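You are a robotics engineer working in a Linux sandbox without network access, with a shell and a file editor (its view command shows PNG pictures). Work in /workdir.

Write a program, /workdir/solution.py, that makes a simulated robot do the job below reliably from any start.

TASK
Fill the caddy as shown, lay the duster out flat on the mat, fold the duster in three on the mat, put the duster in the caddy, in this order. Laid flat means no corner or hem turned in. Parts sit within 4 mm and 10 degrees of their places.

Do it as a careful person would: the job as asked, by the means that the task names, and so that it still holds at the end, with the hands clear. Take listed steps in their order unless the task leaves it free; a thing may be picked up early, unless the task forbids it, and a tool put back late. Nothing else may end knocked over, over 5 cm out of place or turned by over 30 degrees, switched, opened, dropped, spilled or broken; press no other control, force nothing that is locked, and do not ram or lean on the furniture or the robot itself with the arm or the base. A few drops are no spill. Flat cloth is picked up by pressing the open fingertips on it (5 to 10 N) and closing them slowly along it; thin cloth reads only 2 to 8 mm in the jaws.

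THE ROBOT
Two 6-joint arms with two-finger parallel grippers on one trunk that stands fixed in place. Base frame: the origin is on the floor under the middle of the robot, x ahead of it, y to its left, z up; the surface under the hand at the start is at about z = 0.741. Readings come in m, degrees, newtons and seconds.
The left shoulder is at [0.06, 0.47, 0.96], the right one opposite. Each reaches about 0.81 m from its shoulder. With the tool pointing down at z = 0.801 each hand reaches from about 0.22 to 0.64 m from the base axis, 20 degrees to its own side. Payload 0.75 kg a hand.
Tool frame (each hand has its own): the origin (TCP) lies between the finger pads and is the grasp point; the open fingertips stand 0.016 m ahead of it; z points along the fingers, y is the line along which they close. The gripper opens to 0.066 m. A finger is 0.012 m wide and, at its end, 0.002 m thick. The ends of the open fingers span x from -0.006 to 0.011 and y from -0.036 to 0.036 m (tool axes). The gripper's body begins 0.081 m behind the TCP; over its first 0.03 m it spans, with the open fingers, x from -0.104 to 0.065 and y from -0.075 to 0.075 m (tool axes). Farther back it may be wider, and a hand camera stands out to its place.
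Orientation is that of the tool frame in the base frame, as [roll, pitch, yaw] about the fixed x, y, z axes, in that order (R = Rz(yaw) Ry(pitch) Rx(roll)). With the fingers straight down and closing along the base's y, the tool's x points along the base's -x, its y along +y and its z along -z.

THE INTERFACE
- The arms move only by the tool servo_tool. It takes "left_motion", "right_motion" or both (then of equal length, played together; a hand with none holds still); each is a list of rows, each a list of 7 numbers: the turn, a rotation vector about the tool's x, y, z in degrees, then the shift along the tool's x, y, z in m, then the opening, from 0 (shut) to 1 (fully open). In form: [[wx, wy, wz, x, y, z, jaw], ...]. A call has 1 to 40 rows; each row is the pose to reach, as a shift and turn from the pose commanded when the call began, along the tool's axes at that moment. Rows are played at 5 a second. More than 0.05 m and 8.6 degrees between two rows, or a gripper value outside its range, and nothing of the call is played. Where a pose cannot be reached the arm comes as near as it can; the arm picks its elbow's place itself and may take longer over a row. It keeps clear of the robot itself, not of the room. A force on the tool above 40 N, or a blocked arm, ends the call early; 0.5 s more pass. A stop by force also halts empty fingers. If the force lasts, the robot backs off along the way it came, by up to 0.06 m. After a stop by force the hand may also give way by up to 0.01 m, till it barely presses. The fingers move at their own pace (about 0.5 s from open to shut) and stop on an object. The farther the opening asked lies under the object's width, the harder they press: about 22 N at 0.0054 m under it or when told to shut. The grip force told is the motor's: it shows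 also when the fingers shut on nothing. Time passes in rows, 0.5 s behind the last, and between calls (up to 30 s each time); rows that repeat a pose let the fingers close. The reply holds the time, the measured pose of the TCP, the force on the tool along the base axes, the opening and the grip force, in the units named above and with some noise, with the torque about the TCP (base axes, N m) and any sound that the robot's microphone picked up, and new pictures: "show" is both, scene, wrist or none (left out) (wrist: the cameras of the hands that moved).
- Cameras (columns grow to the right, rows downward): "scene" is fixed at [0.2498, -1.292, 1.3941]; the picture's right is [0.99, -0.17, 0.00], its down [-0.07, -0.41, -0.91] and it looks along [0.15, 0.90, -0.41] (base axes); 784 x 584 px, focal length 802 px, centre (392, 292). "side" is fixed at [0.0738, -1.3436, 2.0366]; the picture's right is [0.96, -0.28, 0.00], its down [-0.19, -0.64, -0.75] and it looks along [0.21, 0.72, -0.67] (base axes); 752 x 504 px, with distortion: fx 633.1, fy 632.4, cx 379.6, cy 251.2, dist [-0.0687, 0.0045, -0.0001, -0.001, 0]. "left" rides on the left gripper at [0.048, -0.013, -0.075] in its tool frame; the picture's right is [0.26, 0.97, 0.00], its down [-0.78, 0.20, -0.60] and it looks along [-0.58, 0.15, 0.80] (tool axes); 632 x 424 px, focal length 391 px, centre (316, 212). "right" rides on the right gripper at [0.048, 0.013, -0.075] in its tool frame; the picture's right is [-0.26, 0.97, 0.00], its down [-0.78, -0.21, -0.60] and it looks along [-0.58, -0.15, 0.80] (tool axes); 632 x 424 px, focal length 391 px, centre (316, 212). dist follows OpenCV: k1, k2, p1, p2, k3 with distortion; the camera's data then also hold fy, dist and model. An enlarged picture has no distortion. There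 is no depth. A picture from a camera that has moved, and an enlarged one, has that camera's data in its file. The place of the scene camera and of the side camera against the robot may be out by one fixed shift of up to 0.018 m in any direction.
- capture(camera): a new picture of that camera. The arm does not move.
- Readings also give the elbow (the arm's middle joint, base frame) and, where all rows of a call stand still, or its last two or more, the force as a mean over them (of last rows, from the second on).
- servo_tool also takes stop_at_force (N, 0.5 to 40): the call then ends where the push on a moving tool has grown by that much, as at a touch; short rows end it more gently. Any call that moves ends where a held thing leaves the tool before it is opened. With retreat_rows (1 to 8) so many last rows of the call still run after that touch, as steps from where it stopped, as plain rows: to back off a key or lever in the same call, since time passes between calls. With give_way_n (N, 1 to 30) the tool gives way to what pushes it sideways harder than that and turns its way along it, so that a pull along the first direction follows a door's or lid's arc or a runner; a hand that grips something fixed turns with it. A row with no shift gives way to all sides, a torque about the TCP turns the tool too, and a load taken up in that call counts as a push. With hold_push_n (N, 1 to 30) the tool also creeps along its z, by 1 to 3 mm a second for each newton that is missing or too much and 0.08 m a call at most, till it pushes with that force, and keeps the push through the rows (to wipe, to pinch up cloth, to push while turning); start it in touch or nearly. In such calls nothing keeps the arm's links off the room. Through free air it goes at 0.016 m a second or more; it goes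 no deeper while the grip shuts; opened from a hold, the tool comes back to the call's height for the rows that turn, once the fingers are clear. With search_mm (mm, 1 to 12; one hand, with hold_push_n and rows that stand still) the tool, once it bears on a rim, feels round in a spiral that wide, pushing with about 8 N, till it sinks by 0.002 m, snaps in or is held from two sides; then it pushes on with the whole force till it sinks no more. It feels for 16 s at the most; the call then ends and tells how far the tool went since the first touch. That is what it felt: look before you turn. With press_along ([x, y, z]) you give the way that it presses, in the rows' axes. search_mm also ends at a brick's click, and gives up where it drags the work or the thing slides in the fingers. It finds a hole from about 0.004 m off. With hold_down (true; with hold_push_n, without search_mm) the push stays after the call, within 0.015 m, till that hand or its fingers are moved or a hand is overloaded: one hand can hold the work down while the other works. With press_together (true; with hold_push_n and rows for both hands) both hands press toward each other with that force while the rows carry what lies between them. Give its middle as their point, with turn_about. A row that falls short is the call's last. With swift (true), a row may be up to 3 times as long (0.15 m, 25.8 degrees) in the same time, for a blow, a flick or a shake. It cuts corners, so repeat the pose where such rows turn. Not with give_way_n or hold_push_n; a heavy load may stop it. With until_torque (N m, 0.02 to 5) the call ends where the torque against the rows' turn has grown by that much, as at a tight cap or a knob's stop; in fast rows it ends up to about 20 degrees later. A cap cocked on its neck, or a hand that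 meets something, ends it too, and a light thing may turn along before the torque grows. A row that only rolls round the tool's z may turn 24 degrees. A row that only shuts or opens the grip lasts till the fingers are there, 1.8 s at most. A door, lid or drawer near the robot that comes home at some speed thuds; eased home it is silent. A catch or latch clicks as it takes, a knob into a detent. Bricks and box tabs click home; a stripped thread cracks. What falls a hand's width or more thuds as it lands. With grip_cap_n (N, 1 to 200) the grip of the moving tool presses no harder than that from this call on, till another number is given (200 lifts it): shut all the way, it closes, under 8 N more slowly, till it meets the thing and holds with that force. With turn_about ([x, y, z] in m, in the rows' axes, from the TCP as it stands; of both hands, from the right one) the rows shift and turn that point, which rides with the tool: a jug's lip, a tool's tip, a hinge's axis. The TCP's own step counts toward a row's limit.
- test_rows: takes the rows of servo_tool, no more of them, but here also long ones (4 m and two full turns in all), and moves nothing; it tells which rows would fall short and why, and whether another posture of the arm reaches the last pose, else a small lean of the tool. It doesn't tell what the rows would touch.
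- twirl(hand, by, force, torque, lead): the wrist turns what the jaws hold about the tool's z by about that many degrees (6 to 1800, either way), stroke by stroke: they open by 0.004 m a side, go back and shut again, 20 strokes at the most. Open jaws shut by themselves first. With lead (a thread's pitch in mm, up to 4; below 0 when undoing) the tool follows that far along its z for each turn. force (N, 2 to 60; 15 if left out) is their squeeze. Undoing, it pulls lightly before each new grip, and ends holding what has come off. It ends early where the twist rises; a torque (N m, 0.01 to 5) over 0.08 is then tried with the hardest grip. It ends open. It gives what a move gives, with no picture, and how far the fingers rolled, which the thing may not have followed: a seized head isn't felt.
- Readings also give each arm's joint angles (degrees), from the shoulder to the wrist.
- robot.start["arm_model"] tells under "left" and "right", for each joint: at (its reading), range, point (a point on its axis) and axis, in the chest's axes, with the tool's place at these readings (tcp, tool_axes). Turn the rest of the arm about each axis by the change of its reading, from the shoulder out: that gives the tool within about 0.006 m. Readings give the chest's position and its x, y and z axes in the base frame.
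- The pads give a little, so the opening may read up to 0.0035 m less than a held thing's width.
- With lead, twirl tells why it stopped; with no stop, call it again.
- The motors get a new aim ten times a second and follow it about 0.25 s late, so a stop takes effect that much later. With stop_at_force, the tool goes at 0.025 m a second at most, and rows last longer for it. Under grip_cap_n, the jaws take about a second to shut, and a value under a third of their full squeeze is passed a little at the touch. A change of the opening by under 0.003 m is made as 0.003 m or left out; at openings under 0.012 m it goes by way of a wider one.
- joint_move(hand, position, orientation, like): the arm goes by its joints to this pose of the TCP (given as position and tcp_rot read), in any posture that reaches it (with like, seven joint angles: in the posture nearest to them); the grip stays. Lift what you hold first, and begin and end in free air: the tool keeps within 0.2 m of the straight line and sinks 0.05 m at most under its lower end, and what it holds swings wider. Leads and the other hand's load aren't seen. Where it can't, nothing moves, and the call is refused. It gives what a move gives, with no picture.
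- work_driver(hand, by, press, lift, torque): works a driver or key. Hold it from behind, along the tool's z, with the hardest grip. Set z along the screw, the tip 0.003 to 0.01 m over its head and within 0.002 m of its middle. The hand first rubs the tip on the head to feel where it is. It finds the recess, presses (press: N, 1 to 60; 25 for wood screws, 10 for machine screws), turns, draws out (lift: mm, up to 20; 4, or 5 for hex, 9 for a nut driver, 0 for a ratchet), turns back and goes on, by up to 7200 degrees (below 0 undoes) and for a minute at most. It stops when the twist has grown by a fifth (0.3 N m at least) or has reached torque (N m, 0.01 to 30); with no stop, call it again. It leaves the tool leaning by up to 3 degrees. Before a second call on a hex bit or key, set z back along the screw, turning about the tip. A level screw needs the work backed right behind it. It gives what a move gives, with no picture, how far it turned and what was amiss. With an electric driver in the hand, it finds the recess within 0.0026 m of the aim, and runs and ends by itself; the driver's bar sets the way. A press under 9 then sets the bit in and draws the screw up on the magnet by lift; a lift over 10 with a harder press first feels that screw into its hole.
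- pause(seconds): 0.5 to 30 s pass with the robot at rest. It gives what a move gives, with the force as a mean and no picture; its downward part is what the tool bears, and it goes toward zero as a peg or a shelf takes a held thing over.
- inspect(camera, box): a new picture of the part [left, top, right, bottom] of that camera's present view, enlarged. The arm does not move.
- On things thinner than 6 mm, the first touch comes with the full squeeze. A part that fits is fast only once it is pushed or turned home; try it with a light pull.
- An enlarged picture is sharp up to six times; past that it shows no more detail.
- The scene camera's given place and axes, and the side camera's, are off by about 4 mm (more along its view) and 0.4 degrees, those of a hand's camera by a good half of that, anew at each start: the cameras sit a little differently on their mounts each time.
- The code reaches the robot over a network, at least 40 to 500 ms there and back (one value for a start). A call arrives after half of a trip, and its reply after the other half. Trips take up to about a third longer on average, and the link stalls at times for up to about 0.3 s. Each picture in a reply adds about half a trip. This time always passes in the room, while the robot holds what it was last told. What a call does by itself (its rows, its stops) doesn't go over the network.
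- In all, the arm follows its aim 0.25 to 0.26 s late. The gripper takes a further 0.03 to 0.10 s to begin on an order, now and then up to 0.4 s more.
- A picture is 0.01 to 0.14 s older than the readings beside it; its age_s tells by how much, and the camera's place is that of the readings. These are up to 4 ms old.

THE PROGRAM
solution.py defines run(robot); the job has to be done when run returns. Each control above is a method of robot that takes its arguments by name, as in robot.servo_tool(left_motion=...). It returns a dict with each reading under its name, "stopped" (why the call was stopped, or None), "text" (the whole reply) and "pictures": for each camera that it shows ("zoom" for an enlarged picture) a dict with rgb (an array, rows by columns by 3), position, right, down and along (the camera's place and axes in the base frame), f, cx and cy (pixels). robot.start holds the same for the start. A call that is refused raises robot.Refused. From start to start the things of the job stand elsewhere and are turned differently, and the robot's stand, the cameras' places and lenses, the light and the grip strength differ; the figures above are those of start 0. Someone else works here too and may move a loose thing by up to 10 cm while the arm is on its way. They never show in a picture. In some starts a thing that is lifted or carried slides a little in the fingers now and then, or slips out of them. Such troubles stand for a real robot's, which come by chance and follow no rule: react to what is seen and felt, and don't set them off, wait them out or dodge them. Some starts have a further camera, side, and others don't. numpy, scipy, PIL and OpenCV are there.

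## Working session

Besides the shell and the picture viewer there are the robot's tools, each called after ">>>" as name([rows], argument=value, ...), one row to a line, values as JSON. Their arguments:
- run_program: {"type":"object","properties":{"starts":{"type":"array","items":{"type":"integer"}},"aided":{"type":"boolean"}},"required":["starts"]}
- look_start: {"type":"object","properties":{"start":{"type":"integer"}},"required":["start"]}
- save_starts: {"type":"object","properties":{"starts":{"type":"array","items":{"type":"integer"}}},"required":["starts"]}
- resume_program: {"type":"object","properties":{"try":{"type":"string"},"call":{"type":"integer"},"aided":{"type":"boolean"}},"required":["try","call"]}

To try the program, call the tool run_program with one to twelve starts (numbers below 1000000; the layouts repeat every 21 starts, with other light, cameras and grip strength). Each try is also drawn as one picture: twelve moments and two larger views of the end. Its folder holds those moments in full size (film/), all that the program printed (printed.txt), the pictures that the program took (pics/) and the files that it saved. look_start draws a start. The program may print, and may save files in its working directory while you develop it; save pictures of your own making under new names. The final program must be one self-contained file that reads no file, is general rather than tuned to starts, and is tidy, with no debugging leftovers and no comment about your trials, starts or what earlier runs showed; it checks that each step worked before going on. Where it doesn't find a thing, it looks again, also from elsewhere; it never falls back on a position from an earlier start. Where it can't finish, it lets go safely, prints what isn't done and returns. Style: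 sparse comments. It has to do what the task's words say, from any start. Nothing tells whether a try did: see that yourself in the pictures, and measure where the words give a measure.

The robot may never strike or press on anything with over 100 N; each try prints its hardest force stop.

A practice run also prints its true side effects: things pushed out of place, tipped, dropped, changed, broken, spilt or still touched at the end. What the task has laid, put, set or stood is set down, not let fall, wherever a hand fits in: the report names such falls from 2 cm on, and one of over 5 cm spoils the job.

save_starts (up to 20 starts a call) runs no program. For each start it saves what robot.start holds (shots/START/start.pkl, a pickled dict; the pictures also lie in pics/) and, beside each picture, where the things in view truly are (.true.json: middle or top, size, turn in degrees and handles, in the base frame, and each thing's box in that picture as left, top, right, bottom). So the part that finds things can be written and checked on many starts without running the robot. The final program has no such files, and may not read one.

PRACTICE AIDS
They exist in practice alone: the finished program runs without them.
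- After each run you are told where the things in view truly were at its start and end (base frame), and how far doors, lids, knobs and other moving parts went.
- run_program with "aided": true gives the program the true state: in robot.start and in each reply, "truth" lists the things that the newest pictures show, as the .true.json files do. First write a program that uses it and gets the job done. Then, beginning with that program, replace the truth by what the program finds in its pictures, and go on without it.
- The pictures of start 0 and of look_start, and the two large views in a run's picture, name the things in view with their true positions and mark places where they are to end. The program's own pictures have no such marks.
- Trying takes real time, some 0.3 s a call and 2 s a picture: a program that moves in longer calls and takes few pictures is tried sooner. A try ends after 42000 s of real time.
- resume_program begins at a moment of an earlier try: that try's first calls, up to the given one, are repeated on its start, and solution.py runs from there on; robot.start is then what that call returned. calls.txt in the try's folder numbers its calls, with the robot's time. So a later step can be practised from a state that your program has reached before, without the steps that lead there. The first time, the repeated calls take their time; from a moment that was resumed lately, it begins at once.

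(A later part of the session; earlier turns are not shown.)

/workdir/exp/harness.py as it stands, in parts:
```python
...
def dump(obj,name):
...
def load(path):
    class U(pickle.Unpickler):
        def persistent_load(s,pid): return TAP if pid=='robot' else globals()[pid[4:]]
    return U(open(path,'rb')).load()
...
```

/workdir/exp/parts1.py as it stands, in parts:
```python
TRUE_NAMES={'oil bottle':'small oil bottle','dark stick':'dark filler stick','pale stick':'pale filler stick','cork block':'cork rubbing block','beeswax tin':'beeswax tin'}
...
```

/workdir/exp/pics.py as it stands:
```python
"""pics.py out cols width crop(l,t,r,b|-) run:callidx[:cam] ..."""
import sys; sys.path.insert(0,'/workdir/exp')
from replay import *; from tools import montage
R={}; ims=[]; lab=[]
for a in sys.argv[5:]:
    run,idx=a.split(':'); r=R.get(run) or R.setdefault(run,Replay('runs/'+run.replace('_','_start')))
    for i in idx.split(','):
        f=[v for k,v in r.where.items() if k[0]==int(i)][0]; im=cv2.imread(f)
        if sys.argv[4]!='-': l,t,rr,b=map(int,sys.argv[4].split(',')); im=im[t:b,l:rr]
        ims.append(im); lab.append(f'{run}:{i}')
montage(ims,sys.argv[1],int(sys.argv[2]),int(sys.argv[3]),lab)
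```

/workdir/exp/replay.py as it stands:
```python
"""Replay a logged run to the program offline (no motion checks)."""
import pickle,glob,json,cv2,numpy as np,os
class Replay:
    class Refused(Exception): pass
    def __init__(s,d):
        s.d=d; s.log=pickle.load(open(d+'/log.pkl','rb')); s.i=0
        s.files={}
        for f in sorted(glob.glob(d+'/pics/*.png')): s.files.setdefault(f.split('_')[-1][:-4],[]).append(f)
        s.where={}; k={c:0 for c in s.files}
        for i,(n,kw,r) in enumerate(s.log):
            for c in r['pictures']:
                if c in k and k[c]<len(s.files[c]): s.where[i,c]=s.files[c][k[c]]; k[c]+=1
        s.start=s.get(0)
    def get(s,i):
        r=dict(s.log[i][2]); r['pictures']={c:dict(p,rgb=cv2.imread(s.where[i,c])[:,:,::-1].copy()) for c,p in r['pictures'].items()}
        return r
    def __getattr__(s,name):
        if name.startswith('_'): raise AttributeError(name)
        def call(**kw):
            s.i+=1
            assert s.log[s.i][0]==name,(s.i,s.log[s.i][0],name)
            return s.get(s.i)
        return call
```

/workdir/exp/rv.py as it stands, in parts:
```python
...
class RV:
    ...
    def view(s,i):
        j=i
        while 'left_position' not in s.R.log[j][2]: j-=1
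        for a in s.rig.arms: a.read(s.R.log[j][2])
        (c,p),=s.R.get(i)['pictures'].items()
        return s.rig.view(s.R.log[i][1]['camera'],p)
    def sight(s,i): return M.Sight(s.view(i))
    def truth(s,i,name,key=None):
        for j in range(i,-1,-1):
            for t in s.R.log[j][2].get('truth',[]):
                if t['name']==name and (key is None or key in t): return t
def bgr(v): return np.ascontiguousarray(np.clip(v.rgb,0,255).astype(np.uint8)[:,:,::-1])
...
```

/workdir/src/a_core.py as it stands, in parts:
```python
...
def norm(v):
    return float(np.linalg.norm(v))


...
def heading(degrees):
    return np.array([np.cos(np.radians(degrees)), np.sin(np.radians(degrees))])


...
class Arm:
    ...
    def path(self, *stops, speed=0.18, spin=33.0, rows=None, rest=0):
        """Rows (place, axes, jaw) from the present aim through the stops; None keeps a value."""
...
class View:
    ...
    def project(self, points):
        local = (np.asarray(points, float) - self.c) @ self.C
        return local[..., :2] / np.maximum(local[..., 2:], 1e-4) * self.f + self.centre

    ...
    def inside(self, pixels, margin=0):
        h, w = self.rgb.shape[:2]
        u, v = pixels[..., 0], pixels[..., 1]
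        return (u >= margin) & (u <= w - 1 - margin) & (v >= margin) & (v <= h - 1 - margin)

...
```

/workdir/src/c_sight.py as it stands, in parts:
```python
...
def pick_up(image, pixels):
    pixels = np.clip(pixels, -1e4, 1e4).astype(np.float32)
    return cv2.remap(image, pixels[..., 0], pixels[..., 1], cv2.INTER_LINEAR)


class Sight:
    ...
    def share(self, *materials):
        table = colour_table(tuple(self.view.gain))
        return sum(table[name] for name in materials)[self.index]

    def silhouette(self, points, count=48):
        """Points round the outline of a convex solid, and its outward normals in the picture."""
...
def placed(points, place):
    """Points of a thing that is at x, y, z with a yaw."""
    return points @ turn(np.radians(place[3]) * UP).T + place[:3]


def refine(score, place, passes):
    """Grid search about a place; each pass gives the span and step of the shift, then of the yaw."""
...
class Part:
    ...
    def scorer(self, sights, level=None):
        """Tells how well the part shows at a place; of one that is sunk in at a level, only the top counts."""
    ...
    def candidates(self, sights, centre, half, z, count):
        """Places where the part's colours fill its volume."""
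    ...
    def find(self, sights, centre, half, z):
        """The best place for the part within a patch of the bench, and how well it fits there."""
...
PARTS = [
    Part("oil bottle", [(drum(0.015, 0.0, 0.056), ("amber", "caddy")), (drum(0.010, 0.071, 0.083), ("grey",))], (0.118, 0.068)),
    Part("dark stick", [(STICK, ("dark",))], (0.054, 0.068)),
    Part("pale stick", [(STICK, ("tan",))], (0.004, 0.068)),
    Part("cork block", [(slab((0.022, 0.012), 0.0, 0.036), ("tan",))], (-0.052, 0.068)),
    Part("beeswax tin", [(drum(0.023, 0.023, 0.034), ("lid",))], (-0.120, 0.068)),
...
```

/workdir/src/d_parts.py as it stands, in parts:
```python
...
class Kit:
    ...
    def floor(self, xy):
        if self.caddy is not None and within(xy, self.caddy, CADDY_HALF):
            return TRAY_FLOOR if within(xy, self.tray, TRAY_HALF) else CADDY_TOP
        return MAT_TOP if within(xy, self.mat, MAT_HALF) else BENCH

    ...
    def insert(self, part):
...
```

View /workdir/runs/019_start107/film.png

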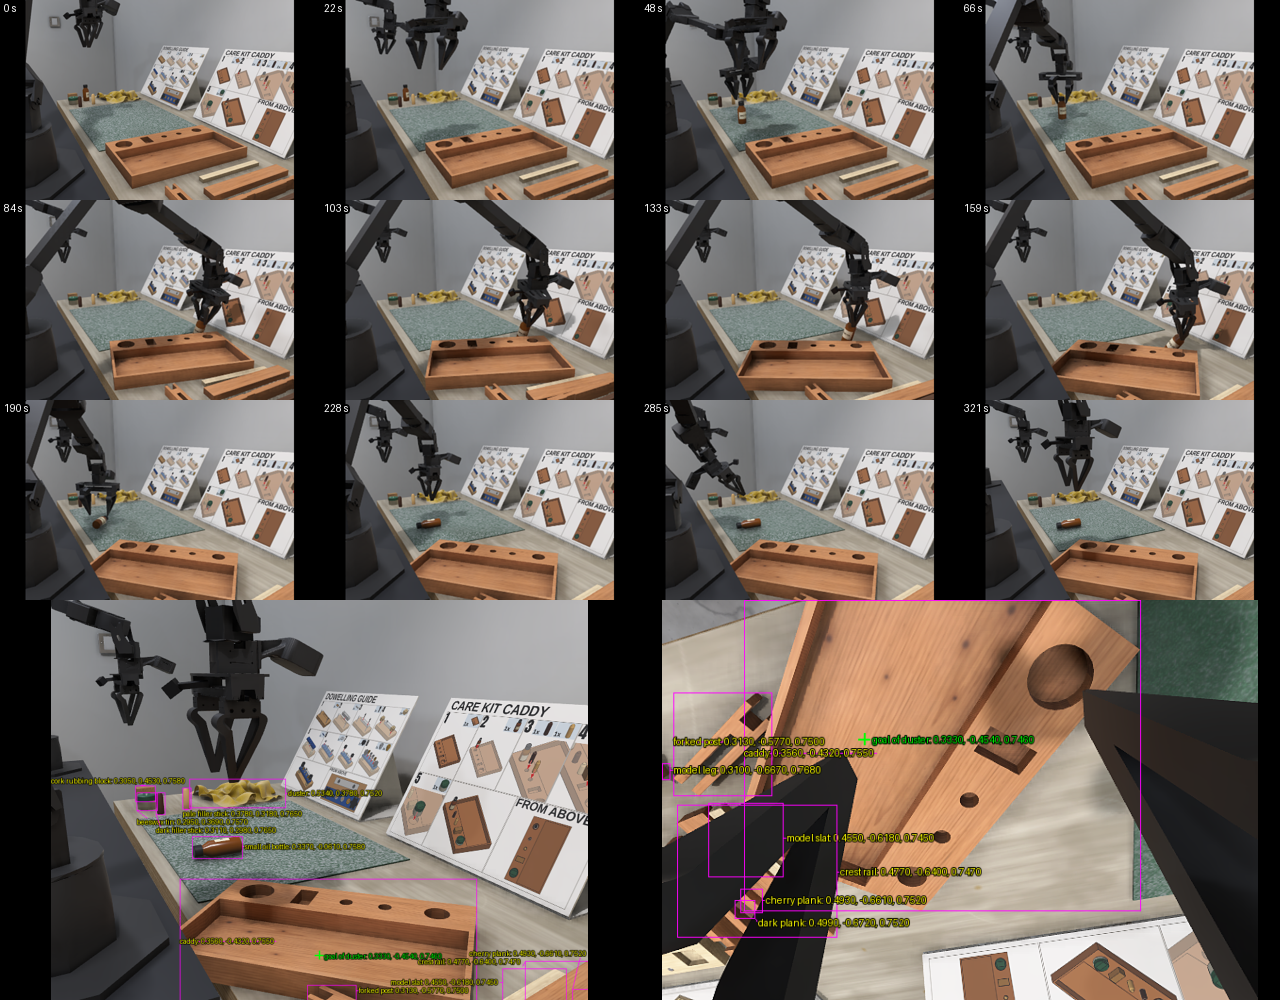

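```bash
cd /workdir && python - <<'E'
import glob,re
for d in sorted(glob.glob('runs/01[5679]_start*')):
    out=[]
    for l in open(d+'/notes.txt'):
        m=re.search(r"^\[(\d+).*local caddy.*TRUE', \(\[(.*?)\]\), 'z', (-?\d+), \S+ 'tilt', (\d+)",l)
        if m and (abs(int(m[3]))>3 or int(m[4])>3 or max(abs(float(x)) for x in m[2].split(','))>5): out.append(f'{m[1]}:[{m[2]}] z{m[3]} t{m[4]}')
    if out: print(d[5:],' | '.join(out[:6]))
E
python exp/pics.py /tmp/a.png 2 632 - 019_107:42,45,63,67; grep -n "tin" runs/019_start103/notes.txt runs/019_start104/notes.txt | cut -c1-230 | head -30
```

```text
016_start22 96:[-4., -1.] z3 t8 | 100:[-5., -0.] z3 t8 | 417:[-2., 0.] z4 t0 | 427:[-2., 0.] z8 t0
016_start25 504:[-3., 1.] z10 t21 | 516:[-3., 1.] z13 t28 | 527:[-4., 1.] z11 t25
016_start34 321:[1., 1.] z2 t5 | 397:[1., 1.] z7 t2 | 408:[1., 0.] z6 t2 | 419:[1., 1.] z5 t2 | 430:[2., 1.] z5 t2 | 508:[5., 0.] z7 t25
016_start36 103:[-3., -2.] z-4 t0 | 175:[-3., -1.] z-4 t0 | 183:[-3., -0.] z-4 t0 | 221:[-3., -1.] z-3 t5 | 231:[-2., -1.] z-1 t7 | 241:[-3., -1.] z-2 t7
017_start43 47:[-3., 0.] z4 t1 | 51:[-3., -0.] z5 t1 | 69:[-2., -1.] z4 t0 | 134:[0., -0.] z4 t1 | 201:[-1., 0.] z1 t8 | 221:[-0., 0.] z1 t14
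017_start46 138:[1., 0.] z-2 t5 | 200:[1., 0.] z-1 t7 | 337:[1., 2.] z0 t9 | 358:[0., 1.] z0 t11 | 420:[-0., 1.] z0 t11 | 518:[-2., 1.] z3 t9
017_start47 147:[4., 1.] z-1 t4 | 231:[5., 1.] z-2 t8 | 306:[5., 0.] z-4 t2 | 350:[2., -0.] z4 t3
017_start48 140:[1., 0.] z4 t3 | 329:[1., 1.] z4 t1 | 349:[-0., 1.] z5 t1
017_start51 44:[-1., -0.] z-4 t0
017_start59 87:[2., 1.] z-2 t5
019_start101 44:[6., 2.] z-3 t0 | 123:[6., 1.] z-3 t2
019_start103 177:[3., 1.] z4 t1
019_start107 45:[1., 1.] z36 t2 | 63:[3., -1.] z41 t12 | 67:[2., -2.] z42 t13 | 86:[4., -2.] z39 t16 | 90:[3., -3.] z41 t17
runs/019_start103/notes.txt:5:[18 t=23] note beeswax tin [(0.51, ([0.374, 0.385, 0.74 , 180. ]), 0)] ('TRUE', ([-0., -1.]), 'z', 0, 0.74, 'tilt', 0, '')
runs/019_start103/notes.txt:90:[194 t=286] note beeswax tin [(0.5, ([0.373, 0.386, 0.74 , 180. ]), 0)] ('TRUE', ([-1., 0.]), 'z', 0, 0.74, 'tilt', 0, '')
runs/019_start103/notes.txt:91:[197 t=289] note beeswax tin [(0.45, ([0.373, 0.387, 0.74 , 180. ]), 0)] ('TRUE', ([-1., 1.]), 'z', 0, 0.74, 'tilt', 0, '')
runs/019_start103/notes.txt:97:[209 t=311] note beeswax tin [(0.48, ([0.349, -0.001, 0.743, 180. ]), 0)] ('TRUE', ([-0., -1.]), 'z', 0, 0.743, 'tilt', 0, '')
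runs/019_start103/notes.txt:98:[212 t=314] note beeswax tin [(0.39, ([0.349, -0.001, 0.743, 180. ]), 0)] ('TRUE', ([-0., -1.]), 'z', 0, 0.743, 'tilt', 0, '')
runs/019_start103/notes.txt:104:[217 t=322] MISHAP the beeswax tin is not in the hand
runs/019_start103/notes.txt:107:[223 t=330] seated beeswax tin 0.11 0.06 ('TRUE', ([53., -349.]), 'z', 11, 0.743, 'tilt', 0, '')
runs/019_start103/notes.txt:110:[225 t=333] seated beeswax tin 0.07 0.03 ('TRUE', ([53., -349.]), 'z', 11, 0.743, 'tilt', 0, '')
runs/019_start103/notes.txt:112:[227 t=337] note beeswax tin [] 
runs/019_start103/notes.txt:114:[229 t=340] note beeswax tin [(0.54, ([0.351, -0.004, 0.743, 180. ]), 0), (0.41, ([0.352, -0.008, 0.743, 283.5 ]), 1)] ('TRUE', ([-1., -1.]), 'z', 0, 0.743, 'tilt', 0, '')
runs/019_start103/notes.txt:115:[231 t=343] note beeswax tin [(0.52, ([0.351, -0.005, 0.743, 180. ]), 0)] ('TRUE', ([0., -2.]), 'z', 0, 0.743, 'tilt', 0, '')
runs/019_start103/notes.txt:116:[234 t=346] note beeswax tin [(0.42, ([0.351, -0.005, 0.743, 180. ]), 0)] ('TRUE', ([-0., -2.]), 'z', 0, 0.743, 'tilt', 0, '')
runs/019_start103/notes.txt:123:[240 t=356] MISHAP the beeswax tin is not in the hand
runs/019_start103/notes.txt:126:[246 t=364] seated beeswax tin 0.11 0.06 ('TRUE', ([40., -228.]), 'z', 11, 0.743, 'tilt', 0, '')
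runs/019_start103/notes.txt:129:[248 t=368] seated beeswax tin 0.07 0.03 ('TRUE', ([39., -228.]), 'z', 11, 0.743, 'tilt', 0, '')
runs/019_start103/notes.txt:131:[250 t=371] note beeswax tin [] 
runs/019_start103/notes.txt:133:[252 t=374] note beeswax tin [] 
runs/019_start103/notes.txt:135:[254 t=377] note beeswax tin [(0.54, ([0.366, -0.124, 0.743, 180. ]), 0), (0.43, ([0.368, -0.121, 0.743, 56. ]), 1)] ('TRUE', ([1., -0.]), 'z', 0, 0.743, 'tilt', 0, '')
runs/019_start103/notes.txt:136:[256 t=381] note beeswax tin [(0.51, ([0.367, -0.125, 0.743, 180. ]), 0)] ('TRUE', ([1., -1.]), 'z', 0, 0.743, 'tilt', 0, '')
runs/019_start103/notes.txt:137:[258 t=383] note beeswax tin [(0.46, ([0.366, -0.125, 0.743, 180. ]), 0)] ('TRUE', ([1., -1.]), 'z', 0, 0.743, 'tilt', 0, '')
runs/019_start103/notes.txt:147:[286 t=418] seated beeswax tin 0.51 0.29 ('TRUE', ([2., 0.]), 'z', 0, 0.754, 'tilt', 0, '')
runs/019_start104/notes.txt:5:[18 t=24] note beeswax tin [(0.59, ([0.307, 0.282, 0.74 , 180. ]), 0)] ('TRUE', ([-1., -1.]), 'z', 0, 0.74, 'tilt', 0, '')
runs/019_start104/notes.txt:84:[193 t=296] note beeswax tin [(0.45, ([0.306, 0.283, 0.74 , 180. ]), 0)] ('TRUE', ([-2., -1.]), 'z', 0, 0.74, 'tilt', 0, '')
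runs/019_start104/notes.txt:85:[195 t=298] note beeswax tin [(0.41, ([0.306, 0.283, 0.74 , 180. ]), 0)] ('TRUE', ([-2., -1.]), 'z', 0, 0.74, 'tilt', 0, '')
runs/019_start104/notes.txt:91:[209 t=322] note beeswax tin [(0.49, ([0.346, -0.001, 0.743, 180. ]), 0)] ('TRUE', ([-1., -2.]), 'z', 0, 0.743, 'tilt', 0, '')
runs/019_start104/notes.txt:92:[212 t=325] note beeswax tin [(0.36, ([0.346, -0.001, 0.743, 180. ]), 0)] ('TRUE', ([-0., -1.]), 'z', 0, 0.743, 'tilt', 0, '')
runs/019_start104/notes.txt:98:[219 t=336] MISHAP the beeswax tin is not in the hand
runs/019_start104/notes.txt:101:[225 t=345] seated beeswax tin 0.11 0.06 ('TRUE', ([31., -343.]), 'z', 11, 0.743, 'tilt', 0, '')
runs/019_start104/notes.txt:104:[227 t=348] seated beeswax tin 0.07 0.03 ('TRUE', ([30., -343.]), 'z', 11, 0.743, 'tilt', 0, '')
runs/019_start104/notes.txt:106:[229 t=352] note beeswax tin [] 
```

View /tmp/a.png

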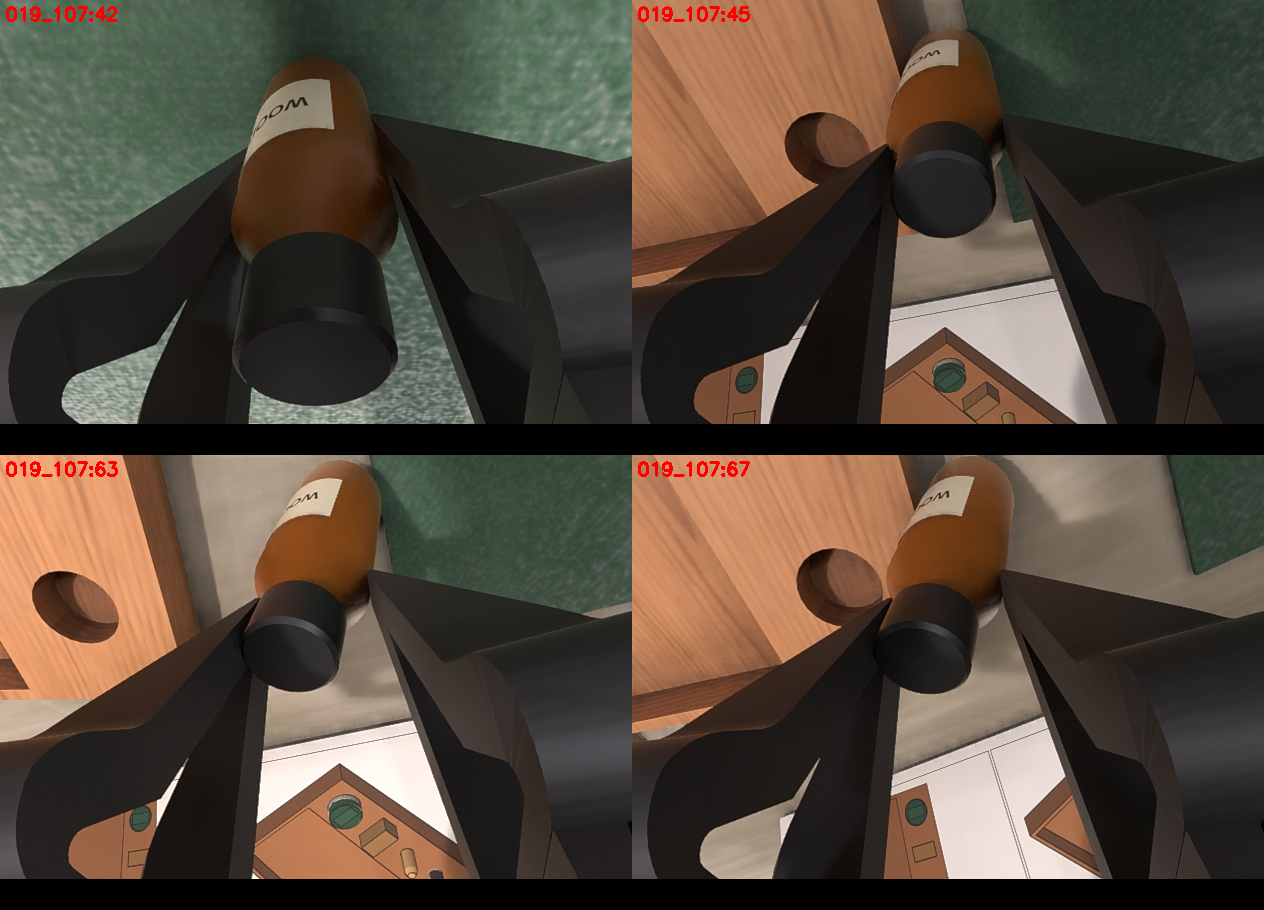

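```bash
cd /workdir && sed -n '98,104p;116,123p' runs/019_start103/notes.txt | cut -c1-200; sed -n '92,98p' runs/019_start104/notes.txt | cut -c1-200; echo; grep -n "note beeswax" runs/019_start101/notes.txt | cut -c1-200 | head -12; grep -h "not in the hand" -B6 runs/016_start39/notes.txt | cut -c1-160 | head -8; grep -c "" runs/019_start101/notes.txt
```

```text
[212 t=314] note beeswax tin [(0.39, ([0.349, -0.001, 0.743, 180. ]), 0)] ('TRUE', ([-0., -1.]), 'z', 0, 0.743, 'tilt', 0, '')
[214 t=317] grasp right p [0.3504 0.0022 0.7785] err [-0.6 0.6 -0.6] [-0. -0. 0.1] F [6.9 9.9 -5.8] gap 0.0599 0.1
[215 t=319] shut right p [0.3503 0.0028 0.7796] err [-0.7 1.2 0.5] [0. -0.1 0.1] F [7.2 11. -0.8] gap 0.0448 21.3
[216 t=319] offset 1.0 58 [-4.0994 0. -36.5597] fit 0.41 [0.2 -0.3] ('TRUE', ([0., -2.]), 'z', 0, 0.743, 'tilt', 0, '')
[217 t=322] STOPPED stopped in row 3 (right hand): the held thing left the tool; the commanded pose is now the measured one
[217 t=322] carried right p [0.3499 0.0037 0.8328] err [0. 0. 0.] [0. 0. 0.] F [-5.9 -9.4 -0.6] gap 0.0 16.6
[217 t=322] MISHAP the beeswax tin is not in the hand
[234 t=346] note beeswax tin [(0.42, ([0.351, -0.005, 0.743, 180. ]), 0)] ('TRUE', ([-0., -2.]), 'z', 0, 0.743, 'tilt', 0, '')
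[236 t=349] grasp right p [0.3534 -0.0012 0.7794] err [0.3 0.6 0.4] [-0.1 -0.1 0.1] F [11.3 15.2 -3.5] gap 0.0596 0.1
[237 t=352] shut right p [0.3526 -0.0021 0.7772] err [-0.5 -0.3 -1.8] [-0.1 -0.1 0.1] F [9. 13.7 -0.4] gap 0.0448 20.9
[238 t=352] offset 0.0 58 [-2.9471 0. -34.1844] fit 0.35 [0. 0.] ('TRUE', ([-0., -2.]), 'z', 0, 0.743, 'tilt', 0, '')
[239 t=354] carried right p [0.3518 -0.0027 0.8228] err [-0.8 -0.5 -3.4] [-0.5 0.2 -0. ] F [-0.9 -0.9 -8.1] gap 0.0448 20.8
[240 t=356] STOPPED stopped in row 7 (right hand): the held thing left the tool; the commanded pose is now the measured one
[240 t=356] carried right p [0.3804 -0.1885 0.8228] err [0. 0. 0.] [0. 0. 0.] F [-1.7 -3.1 -1.1] gap 0.0 17.0
[240 t=356] MISHAP the beeswax tin is not in the hand
[212 t=325] note beeswax tin [(0.36, ([0.346, -0.001, 0.743, 180. ]), 0)] ('TRUE', ([-0., -1.]), 'z', 0, 0.743, 'tilt', 0, '')
[216 t=331] grasp right p [0.3474 0.0026 0.7809] err [-0.2 0.4 1.9] [-0.3 0.1 0.1] F [-0.1 -1.1 -6.6] gap 0.06 0.0
[217 t=333] shut right p [0.3478 0.0033 0.7822] err [0.2 1.1 3.2] [-0.1 -0.1 0. ] F [3.8 7.8 -0.8] gap 0.044 29.3
[218 t=333] offset 1.0 59 [-4.3731 0. -39.234 ] fit 0.35 [0.5 -0.1] ('TRUE', ([-0., -1.]), 'z', -1, 0.744, 'tilt', 0, '')
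[219 t=336] STOPPED stopped in row 3 (right hand): the held thing left the tool; the commanded pose is now the measured one
[219 t=336] carried right p [0.3492 0.005 0.8331] err [0. 0. 0.] [0. 0. 0.] F [-7. -10.9 -1.5] gap 0.0 21.3
[219 t=336] MISHAP the beeswax tin is not in the hand

5:[18 t=21] note beeswax tin [(0.52, ([0.313, 0.357, 0.74 , 180. ]), 0)] ('TRUE', ([-3., -2.]), 'z', 0, 0.74, 'tilt', 0, '')
77:[192 t=263] note beeswax tin [(0.46, ([0.313, 0.357, 0.74 , 180. ]), 0)] ('TRUE', ([-2., -3.]), 'z', 0, 0.74, 'tilt', 0, '')
78:[194 t=265] note beeswax tin [(0.48, ([0.314, 0.357, 0.74 , 180. ]), 0)] ('TRUE', ([-2., -2.]), 'z', 0, 0.74, 'tilt', 0, '')
84:[208 t=287] note beeswax tin [] 
93:[218 t=301] note beeswax tin [] 
95:[220 t=303] note beeswax tin [(0.54, ([0.352, -0. , 0.743, 180. ]), 0), (0.43, ([0.353, -0.002, 0.743, 299.5 ]), 1)] ('TRUE', ([-0., -1.]), 'z', 0, 0.743, 'tilt', 0, '')
96:[222 t=307] note beeswax tin [(0.25, ([0.355, 0.001, 0.743, 180. ]), 0)] ('TRUE', ([2., -0.]), 'z', 0, 0.743, 'tilt', 0, '')
97:[225 t=310] note beeswax tin [] 
106:[235 t=324] note beeswax tin [] 
108:[237 t=326] note beeswax tin [(0.53, ([0.352, 0.001, 0.743, 180. ]), 0), (0.43, ([0.352, -0. , 0.743, 293.5 ]), 1)] ('TRUE', ([-1., -1.]), 'z', 0, 0.743, 'tilt', 0, '')
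109:[239 t=329] note beeswax tin [(0.25, ([0.355, 0.001, 0.743, 180. ]), 0)] ('TRUE', ([2., -0.]), 'z', 0, 0.743, 'tilt', 0, '')
110:[242 t=332] note beeswax tin [] 
[440 t=606] grasp right p [0.3456 0.0057 0.7821] err [-0. 0.8 1.1] [0.2 -0.3 -0. ] F [12.9 19.3 -4.7] gap 0.0597 0.0
[441 t=608] shut right p [0.3444 0.0056 0.7823] err [-1.1 0.7 1.3] [0.3 -0.1 -0.2] F [9.8 15.8 -0.4] gap 0.0447 33.4
[441 t=608] offset 1.0 59 [-3.6163 0. -39.3125]
[443 t=610] carried right p [0.3435 0.0056 0.8315] err [-1. -0.2 0.2] [0. -0. -0.3] F [-0.6 -2.1 -7.5] gap 0.0447 33.2
[444 t=612] STOPPED stopped in row 7 (right hand): the held thing left the tool; the commanded pose is now the measured one
[444 t=612] carried right p [0.3766 -0.1772 0.8293] err [0. 0. 0.] [0. 0. 0.] F [-4.4 -4.3 -0.3] gap 0.0 25.8
[444 t=612] MISHAP the beeswax tin is not in the hand
165
```

```bash
cd /workdir && cat > /tmp/t.py <<'E'
import sys; sys.path.insert(0,'/workdir/exp')
from rv import *
ims=[]
for run,i in (('019_101',208),('019_101',225),('019_104',212)):
    r=RV(run); s=r.sight(i); im=bgr(s.view); sh=s.share('lid'); m=s.share('mat')
    ims+=[im,np.uint8(np.dstack([m,sh,s.share('grey')])*255)]
    p=M.PARTS[4]; t=r.truth(i,'beeswax tin'); pl=np.r_[np.array(t['centre'][:2])+r.gauge[:2],0.743,0]
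    print(run,i,r.rig.gain['right'],M.refine(p.scorer([s]),pl,[(0.005,0.001,0,1)]))
    u=s.view.project(pl[:3]+[0,0,0.034]); print([s.view.rgb[int(u[1])+dv,int(u[0])+du].round() for du,dv in((0,0),(0,-50),(50,0),(-50,0),(0,50),(130,-60),(-130,-60))])
cv2.imwrite('/tmp/a.png',np.vstack([np.hstack(ims[k:k+2]) for k in (0,2,4)]))
E
python /tmp/t.py
```

```text
019_101 208 [0.959  1.0184 0.9882] (0.38094568252563477, array([0.3548, 0.0014, 0.743 , 0.    ]))
[array([ 96., 141., 109.], dtype=float32), array([ 63., 101.,  82.], dtype=float32), array([54., 87., 68.], dtype=float32), array([ 72., 124.,  95.], dtype=float32), array([ 74., 105.,  82.], dtype=float32), array([172., 170., 151.], dtype=float32), array([ 81., 110.,  88.], dtype=float32)]
019_101 225 [0.959  1.0184 0.9882] (0.29875606298446655, array([0.3548, 0.0004, 0.743 , 0.    ]))
[array([ 69., 110.,  84.], dtype=float32), array([ 62., 108.,  81.], dtype=float32), array([43., 72., 55.], dtype=float32), array([ 60., 107.,  80.], dtype=float32), array([ 73., 118.,  92.], dtype=float32), array([59., 81., 65.], dtype=float32), array([69., 96., 73.], dtype=float32)]
019_104 212 [1.0916 1.0376 0.995 ] (0.46318289637565613, array([ 0.3452, -0.0012,  0.743 ,  0.    ]))
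[array([ 90., 105.,  81.], dtype=float32), array([ 69., 100.,  85.], dtype=float32), array([43., 73., 57.], dtype=float32), array([ 59., 106.,  82.], dtype=float32), array([58., 94., 76.], dtype=float32), array([48., 64., 54.], dtype=float32), array([63., 86., 69.], dtype=float32)]
```

View /tmp/a.png

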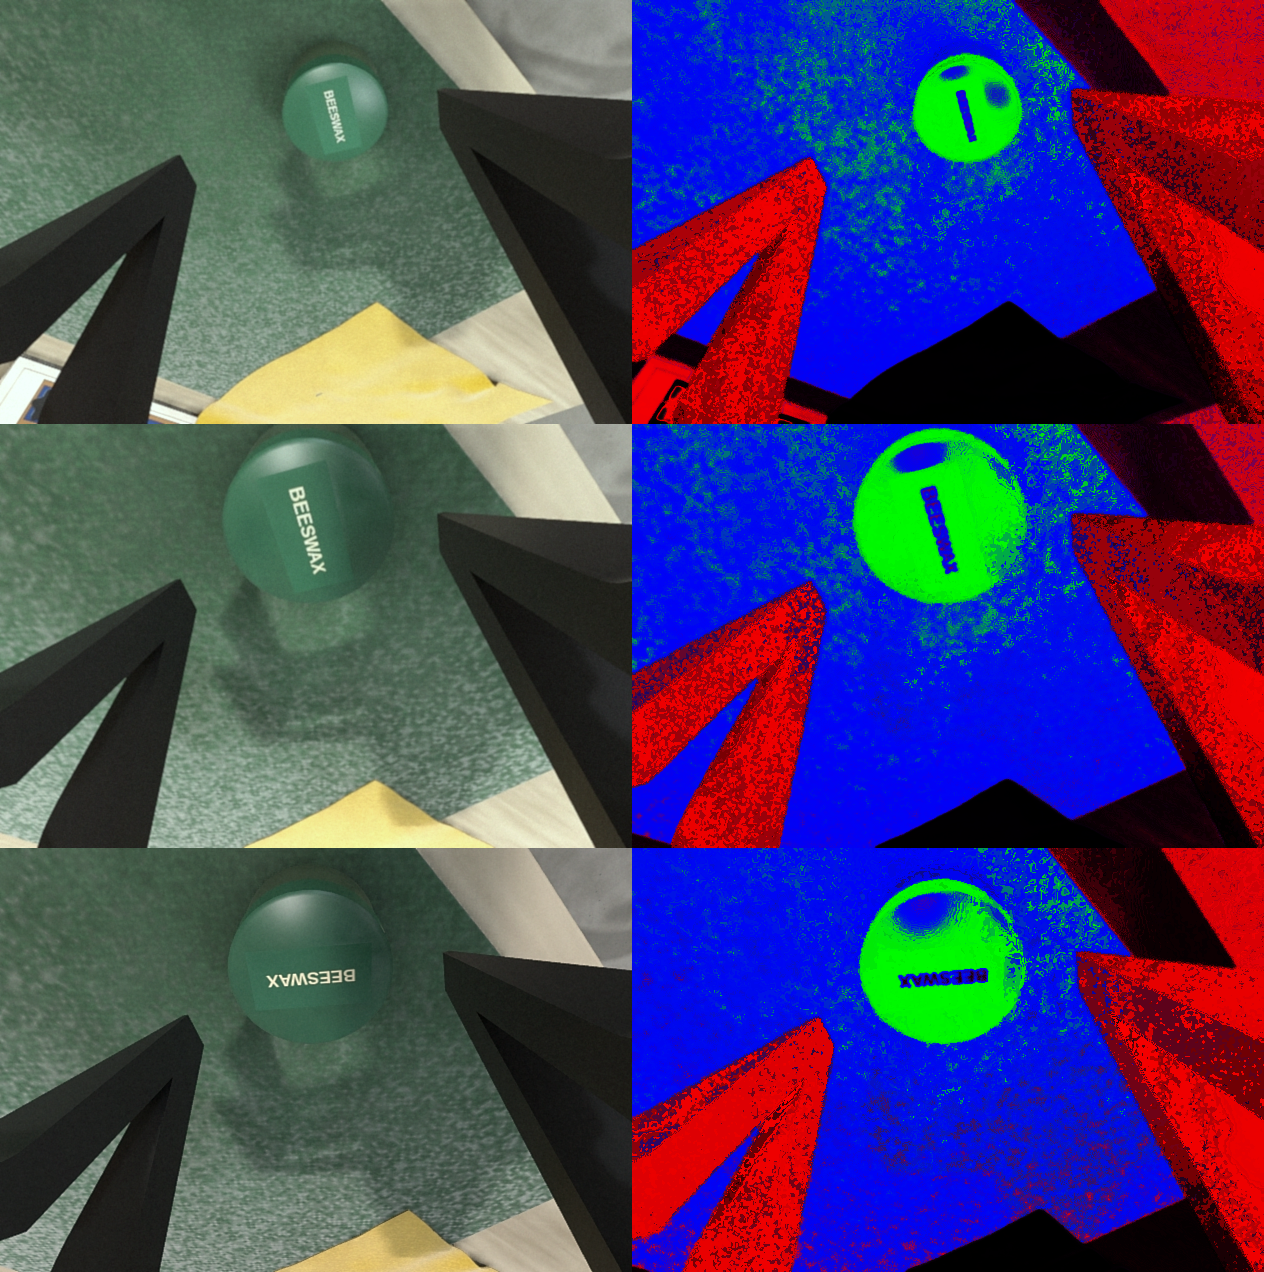

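```bash
cd /workdir && cat > /tmp/t.py <<'E'
import sys; sys.path.insert(0,'/workdir/exp')
from rv import *
for run,i in (('019_101',208),('019_101',225),('019_104',212)):
    r=RV(run); s=r.sight(i); p=M.PARTS[4]; c=np.array([0.352,0]); sc=p.scorer([s])
    C=p.candidates([s],c,(0.03,0.03),0.743,8); print(C)
    for pl in C: 
        for ps in [(0.012, 0.002, 0, 10), (0.003, 0.0006, 0, 2), (0.0008, 0.0002, 0, 0.5),(0.002,0.0003,0,1)]:
            f,pl=M.refine(sc,pl,[ps]); print('  ',round(f,2),pl)
    pts=M.placed(p.pieces[0][0],pl); rim,n=s.silhouette(pts); px=s.view.project(rim); sh=s.share('lid')
    for reach in(1.3,3,6):
        a,b=px-reach*n,px+reach*n; a,b=a[None],b[None]
        print(reach,np.tanh(np.linalg.norm(M.pick_up(s.shade,a)-M.pick_up(s.shade,b),axis=-1)/0.45).mean(),M.pick_up(sh,a-n).mean(),M.pick_up(sh,b+n).mean())
E
python /tmp/t.py
```

```text
[array([  0.367,   0.003,   0.743, 180.   ])]
   0.52 [  0.355   0.001   0.743 180.   ]
   0.21 [  0.3556   0.001    0.743  180.    ]
   0.21 [  0.3554   0.001    0.743  180.    ]
   0.21 [  0.3555   0.0008   0.743  180.    ]
1.3 0.31814256 0.94937944 0.47170606
3 0.5188177 0.93875384 0.29069677
6 0.6297274 0.9263045 0.14441322
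[array([  0.364,   0.003,   0.743, 180.   ])]
   0.44 [  0.354   0.001   0.743 180.   ]
   0.2 [  0.3552   0.0004   0.743  180.    ]
   0.13 [  0.3556   0.0002   0.743  180.    ]
   0.13 [  0.3557   0.0003   0.743  180.    ]
1.3 0.18911386 0.8332425 0.43391728
3 0.31021306 0.856452 0.33713925
6 0.4709905 0.8665261 0.18055834
[array([  0.349,   0.003,   0.743, 180.   ])]
   0.48 [  0.345  -0.001   0.743 180.   ]
   0.42 [  0.3456  -0.001    0.743  180.    ]
   0.37 [  0.3456  -0.0008   0.743  180.    ]
   0.36 [  0.3457  -0.0007   0.743  180.    ]
1.3 0.23492014 0.77696294 0.066372104
3 0.38963756 0.8777855 0.0890462
6 0.44772306 0.84985775 0.07688702
```

```bash
cd /workdir && cat > exp/t_conf.py <<'E'
import sys; sys.path.insert(0,'/workdir/exp')
from rv import *
import re,collections
res=collections.defaultdict(list); rng=np.random.default_rng(0); Z=np.zeros((1,3))
for d in sorted(glob.glob('/workdir/runs/019_start*'))[int(sys.argv[1])::2]:
    run=d.split('/')[-1].replace('_start','_'); r=RV(run)
    for l in open(d+'/notes.txt'):
        m=re.match(r'\[(\d+) t=\d+\] note (\w+ \w+)',l)
        if not m or int(m[1])<19 or run=='019_107' and int(m[1])>100: continue
        i=int(m[1]); p=[q for q in M.PARTS if q.name==m[2]][0]; t=r.truth(i,M.TRUE_NAMES[p.name]); c=np.array(t['centre'][:2])+r.gauge[:2]; s=r.sight(i)
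        if not s.view.inside(s.view.project(np.r_[c,0.76]),20) or s.view.c[2]>0.99: continue
        z=r.kit.floor(c)
        def conf(q,c):
            f,pl=q.find([s],c,(0.03,0.03),z)
            return [f]+[0 if pl is None else q.scorer([s])(pl,Z,st)[0] for st in(0.001,0.002)],pl
        f,pl=conf(p,c); res['true '+p.name].append(f)
        for q in p.fallen: res['asfallen '+p.name].append(np.array(conf(q,c)[0])-f)
        q=M.PARTS[(M.PARTS.index(p)+rng.integers(1,5))%5]; tq=r.truth(i,M.TRUE_NAMES[q.name])
        if M.norm(np.array(tq['centre'][:2])-c)>0.07: res['other '+q.name].append(conf(q,c)[0])
        c2=c+0.09*M.heading(rng.uniform(0,360)); res['off '+p.name].append(conf(p,c2)[0])
pickle.dump(dict(res),open(f'/tmp/conf{sys.argv[1]}.pkl','wb'))
E
(python exp/t_conf.py 0 & python exp/t_conf.py 1; wait); python - <<'E'
import pickle,numpy as np
np.set_printoptions(precision=2,suppress=True,linewidth=200)
a,b=(pickle.load(open(f'/tmp/conf{k}.pkl','rb')) for k in (0,1))
for k in sorted(a):
    v=np.array(a[k]+b.get(k,[])); print(k.ljust(22),len(v),'min',v.min(0),'p10',np.percentile(v,10,axis=0),'p90',np.percentile(v,90,axis=0),'max',v.max(0))
E
```

```text
asfallen beeswax tin   61 min [-0.4  -0.4  -0.38] p10 [-0.35 -0.37 -0.31] p90 [-0.03 -0.1  -0.09] max [ 0.07 -0.02 -0.03]
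asfallen cork block    94 min [-0.42 -0.47 -0.49] p10 [-0.3  -0.35 -0.34] p90 [-0.14 -0.14 -0.13] max [0. 0. 0.]
asfallen dark stick    44 min [-0.39 -0.43 -0.38] p10 [-0.29 -0.37 -0.36] p90 [-0.16 -0.16 -0.18] max [-0.02 -0.03 -0.06]
asfallen oil bottle    43 min [-0.31 -0.34 -0.36] p10 [-0.29 -0.33 -0.32] p90 [-0.2  -0.22 -0.22] max [-0.19 -0.2  -0.2 ]
asfallen pale stick    40 min [-0.43 -0.46 -0.38] p10 [-0.37 -0.4  -0.34] p90 [-0.23 -0.3  -0.24] max [-0.19 -0.25 -0.18]
off beeswax tin        61 min [0. 0. 0.] p10 [0. 0. 0.] p90 [0. 0. 0.] max [0.01 0.01 0.01]
off cork block         47 min [0. 0. 0.] p10 [0. 0. 0.] p90 [0. 0. 0.] max [0. 0. 0.]
off dark stick         44 min [0. 0. 0.] p10 [0. 0. 0.] p90 [0. 0. 0.] max [0. 0. 0.]
off oil bottle         43 min [0. 0. 0.] p10 [0. 0. 0.] p90 [0. 0. 0.] max [0. 0. 0.]
off pale stick         40 min [0. 0. 0.] p10 [0. 0. 0.] p90 [0.12 0.17 0.21] max [0.22 0.29 0.4 ]
other beeswax tin      48 min [0. 0. 0.] p10 [0. 0. 0.] p90 [0.04 0.04 0.06] max [0.06 0.06 0.09]
other cork block       43 min [0. 0. 0.] p10 [0. 0. 0.] p90 [0.16 0.19 0.21] max [0.28 0.26 0.26]
other dark stick       47 min [0. 0. 0.] p10 [0. 0. 0.] p90 [0. 0. 0.] max [0. 0. 0.]
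other oil bottle       43 min [0. 0. 0.] p10 [0. 0. 0.] p90 [0. 0. 0.] max [0. 0. 0.]
other pale stick       46 min [0. 0. 0.] p10 [0. 0. 0.] p90 [0.13 0.19 0.24] max [0.18 0.22 0.34]
true beeswax tin       61 min [0.11 0.26 0.42] p10 [0.21 0.35 0.45] p90 [0.49 0.56 0.58] max [0.52 0.59 0.61]
true cork block        47 min [0. 0. 0.] p10 [0.34 0.46 0.54] p90 [0.55 0.62 0.65] max [0.61 0.67 0.69]
true dark stick        44 min [0.27 0.37 0.48] p10 [0.4  0.48 0.59] p90 [0.55 0.68 0.72] max [0.67 0.74 0.75]
true oil bottle        43 min [0.27 0.35 0.42] p10 [0.3  0.37 0.44] p90 [0.38 0.46 0.53] max [0.43 0.53 0.62]
true pale stick        40 min [0.41 0.55 0.58] p10 [0.47 0.6  0.62] p90 [0.64 0.73 0.76] max [0.68 0.76 0.78]
```

```bash
cd /workdir && for s in 100 103 104 105 106 108 109 111; do echo "== $s"; awk '/checkpoint folded/{f=1} f' runs/019_start$s/notes.txt | grep -E "caddy|tray|\] end \[|pinch|see " | cut -c1-125; done; grep -h "seated" runs/019_start*/notes.txt | awk '{print $4,$6,$7}' | sort | awk '{a[$1]=a[$1]" "$2"/"$3} END{for(k in a) print k,a[k]}'
```

```text
== 100
[325 t=463] see 0.349 1.0 [0.2963 0.0988] [([0.453, -0.148]), ([0.541, -0.144]), ([0.523, 0.147]), ([0.449, 0.136])]
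[327 t=466] caddy 0.66 [0.5312 -0.3066 0.77 7.4 ] [0.5312 -0.3064 0.77 7.4 ]
[329 t=469] end [0.4978 -0.1468] [0. -0.2] 0.0030111647610515067
[335 t=478] pinch [(0.0034, 28.1)]
[347 t=505] caddy 0.33 [0.7022 -0.6229 0.77 23.4 ] [0.5312 -0.3066 0.77 7.4 ]
[349 t=508] caddy 0.71 [0.5297 -0.3071 0.77 7.5 ] [0.5312 -0.3066 0.77 7.4 ]
[349 t=508] tray 0.294 [-0.1546 -0.0436] [0.1181 0.0514] 1.0
== 103
[341 t=523] see 0.352 1.0 [0.304 0.1005] [([0.455, -0.161]), ([0.533, -0.155]), ([0.535, 0.139]), ([0.465, 0.139])]
[343 t=528] caddy 0.66 [0.5254 -0.4212 0.77 1.3 ] [0.5256 -0.421 0.77 1.3 ]
[345 t=532] end [0.4926 -0.1599] [-0. -0.5] 0.0006259302147994788
[350 t=540] pinch [(0.0025, 21.2)]
[362 t=571] caddy 0.3 [0.6206 -0.7542 0.77 21.2 ] [0.5254 -0.4212 0.77 1.3 ]
[364 t=574] caddy 0.3 [0.6204 -0.7022 0.77 -16.1 ] [0.5254 -0.4212 0.77 1.3 ]
[366 t=577] caddy 0.38 [0.8232 -0.5197 0.77 1.8 ] [0.5254 -0.4212 0.77 1.3 ]
[368 t=580] caddy 0.48 [0.5482 -0.2912 0.77 1.1 ] [0.5254 -0.4212 0.77 1.3 ]
[368 t=580] tray 0.324 [-0.1802 -0.1911] [0.1 -0.0719] 1.0
[379 t=598] caddy 0.31 [0.6167 -0.4245 0.77 -56.6 ] [0.5482 -0.2912 0.77 1.1 ]
[381 t=601] caddy 0.71 [0.5284 -0.42 0.77 2.1 ] [0.5482 -0.2912 0.77 1.1 ]
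[381 t=601] tray 0.18 [-0.1563 -0.0349] [0.1208 0.0605] 0.6
== 104
[323 t=523] see 0.373 1.0 [0.298 0.111] [([0.469, -0.15 ]), ([0.555, -0.147]), ([0.544, 0.143]), ([0.453, 0.147])]
[325 t=527] caddy 0.57 [0.4933 -0.4132 0.77 0.8 ] [0.4933 -0.4137 0.77 0.8 ]
[327 t=531] end [0.5005 -0.1491] [0. 0.1] -0.0015594042258379025
[333 t=541] pinch [(0.003, 5.0)]
[345 t=573] caddy 0.29 [0.6211 -0.6199 0.77 -11.5 ] [0.4933 -0.4132 0.77 0.8 ]
[347 t=576] caddy 0.37 [0.6063 -0.7242 0.77 -8.4 ] [0.4933 -0.4132 0.77 0.8 ]
[349 t=579] caddy 0.35 [0.5962 -0.654 0.77 -53.1 ] [0.4933 -0.4132 0.77 0.8 ]
[351 t=582] caddy 0.41 [0.7497 -0.1532 0.77 -55.1 ] [0.4933 -0.4132 0.77 0.8 ]
[351 t=582] CRASH "solution.py", line 1785, in finish self.step() ~~~~~~~~~^^ File "solution.py", line 1756, in step if self.
== 105
[312 t=505] see 0.366 1.0 [0.2956 0.111 ] [([0.464, -0.145]), ([0.56 , -0.139]), ([0.549, 0.143]), ([0.456, 0.147])]
[314 t=510] caddy 0.64 [0.4666 -0.4213 0.77 -2. ] [0.4668 -0.4215 0.77 -2. ]
[316 t=514] end [0.5055 -0.146 ] [0. 1.] -0.001668322550828617
[320 t=522] pinch [(0.0034, 3.1)]
[332 t=554] caddy 0.29 [0.5918 -0.7528 0.77 13.9 ] [0.4666 -0.4213 0.77 -2. ]
[334 t=557] caddy 0.69 [0.4661 -0.421 0.77 -2.1 ] [0.4666 -0.4213 0.77 -2. ]
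[334 t=557] tray 0.321 [-0.1504 -0.0591] [0.1225 0.0471] 1.0
== 106
[315 t=502] see 0.345 1.0 [0.2953 0.1035] [([0.458, -0.134]), ([0.554, -0.124]), ([0.537, 0.155]), ([0.453, 0.154])]
[317 t=506] caddy 0.67 [0.425 -0.3773 0.77 -0.3 ] [0.4253 -0.377 0.77 -0.3 ]
[319 t=510] end [0.5031 -0.1371] [0. -0.2] 0.0005295982678321926
[324 t=520] pinch [(0.0026, 32.8)]
[336 t=551] caddy 0.37 [0.5833 -0.7498 0.77 21.3 ] [0.425 -0.3773 0.77 -0.3 ]
[338 t=554] caddy 0.39 [0.545 -0.6723 0.77 -0.5 ] [0.425 -0.3773 0.77 -0.3 ]
[340 t=557] caddy 0.69 [0.4241 -0.3771 0.77 -0.2 ] [0.425 -0.3773 0.77 -0.3 ]
[340 t=557] tray 0.257 [-0.1561 -0.049 ] [0.1149 0.0496] 0.75
== 108
[301 t=439] see 0.34 1.0 [0.298 0.0988] [([0.441, -0.142]), ([0.528, -0.145]), ([0.538, 0.151]), ([0.453, 0.147])]
[303 t=443] caddy 0.62 [0.4184 -0.3585 0.77 4.6 ] [0.4184 -0.3585 0.77 4.6 ]
[305 t=447] end [0.4837 -0.1443] [0. 0.8] 0.0003609708791933337
[310 t=456] pinch [(0.0021, 33.6)]
[322 t=485] caddy 0.33 [0.5439 -0.5502 0.77 -0.6 ] [0.4184 -0.3585 0.77 4.6 ]
[324 t=488] caddy 0.7 [0.4184 -0.359 0.77 4.5 ] [0.4184 -0.3585 0.77 4.6 ]
[324 t=488] tray 0.278 [-0.146 -0.0415] [0.1181 0.055 ] 1.0
== 109
[306 t=414] see 0.342 1.0 [0.3 0.0996] [([0.436, -0.104]), ([0.531, -0.104]), ([0.532, 0.192]), ([0.448, 0.177])]
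[308 t=417] caddy 0.65 [0.5016 -0.2659 0.77 7.7 ] [0.5016 -0.2662 0.77 7.7 ]
[310 t=420] end [0.4835 -0.1053] [0. 0.1] 0.0022506348978325974
[316 t=430] pinch [(0.0025, 20.5)]
[328 t=457] caddy 0.28 [0.8473 -0.4092 0.77 7.8 ] [0.5016 -0.2659 0.77 7.7 ]
[330 t=459] caddy 0.33 [0.6101 -0.5599 0.77 -16.6 ] [0.5016 -0.2659 0.77 7.7 ]
[332 t=461] caddy 0.39 [0.6434 -0.5181 0.77 -18.4 ] [0.5016 -0.2659 0.77 7.7 ]
[334 t=464] caddy 0.42 [0.5139 -0.1371 0.77 8.1 ] [0.5016 -0.2659 0.77 7.7 ]
[334 t=464] CRASH "solution.py", line 1785, in finish self.step() ~~~~~~~~~^^ File "solution.py", line 1756, in step if self.
== 111
[298 t=527] see 0.345 1.0 [0.2959 0.1 ] [([0.452, -0.143]), ([0.543, -0.14 ]), ([0.534, 0.151]), ([0.443, 0.127])]
[300 t=532] caddy 0.66 [0.4614 -0.3597 0.77 6. ] [0.4611 -0.3597 0.77 6. ]
[302 t=536] end [0.5003 -0.1444] [0. -0.4] 0.0013673919516756265
[306 t=546] pinch [(0.0026, 27.3)]
[318 t=578] caddy 0.34 [0.6006 -0.6819 0.77 21.8 ] [0.4614 -0.3597 0.77 6. ]
[320 t=581] caddy 0.71 [0.4614 -0.3589 0.77 6. ] [0.4614 -0.3597 0.77 6. ]
[320 t=581] tray 0.302 [-0.154 -0.0425] [0.123 0.0624] 1.0
oil  0.01/0.0 0.01/0.01 0.01/0.01 0.01/0.01 0.01/0.01 0.01/0.01 0.32/0.14 0.35/0.18 0.36/0.18 0.42/0.18 0.46/0.21 0.47/0.23 0.47/0.31 0.47/0.32 0.48/0.24 0.48/0.32 0.49/0.32
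dark  0.19/0.12 0.24/0.15 0.27/0.15 0.28/0.16 0.29/0.15 0.29/0.17 0.31/0.18 0.31/0.18 0.31/0.18 0.33/0.17 0.33/0.18
cork  0.06/0.05 0.08/0.06 0.08/0.06 0.14/0.08 0.26/0.18 0.32/0.22 0.36/0.19 0.37/0.21 0.39/0.21 0.42/0.36 0.43/0.22 0.44/0.19 0.48/0.3 0.49/0.27 0.5/0.31
beeswax  0.07/0.03 0.07/0.03 0.07/0.03 0.09/0.05 0.09/0.05 0.09/0.05 0.09/0.05 0.09/0.05 0.09/0.05 0.1/0.06 0.11/0.06 0.11/0.06 0.11/0.06 0.11/0.06 0.11/0.06 0.11/0.06 0.11/0.06 0.11/0.06 0.38/0.21 0.41/0.29 0.44/0.3 0.46/0.26 0.48/0.29 0.49/0.29 0.51/0.29 0.51/0.31 0.55/0.3 0.59/0.33
pale  0.35/0.26 0.43/0.27 0.44/0.33 0.45/0.29 0.45/0.29 0.46/0.26 0.51/0.31 0.51/0.32 0.51/0.32 0.53/0.32 0.53/0.32
```

```bash
cd /workdir && python exp/pics.py /tmp/a.png 3 500 - 019_100:349 019_103:362,381 019_104:347 019_105:334 019_106:338 019_108:324 019_109:330 019_111:320
```

```text
(no output)
```

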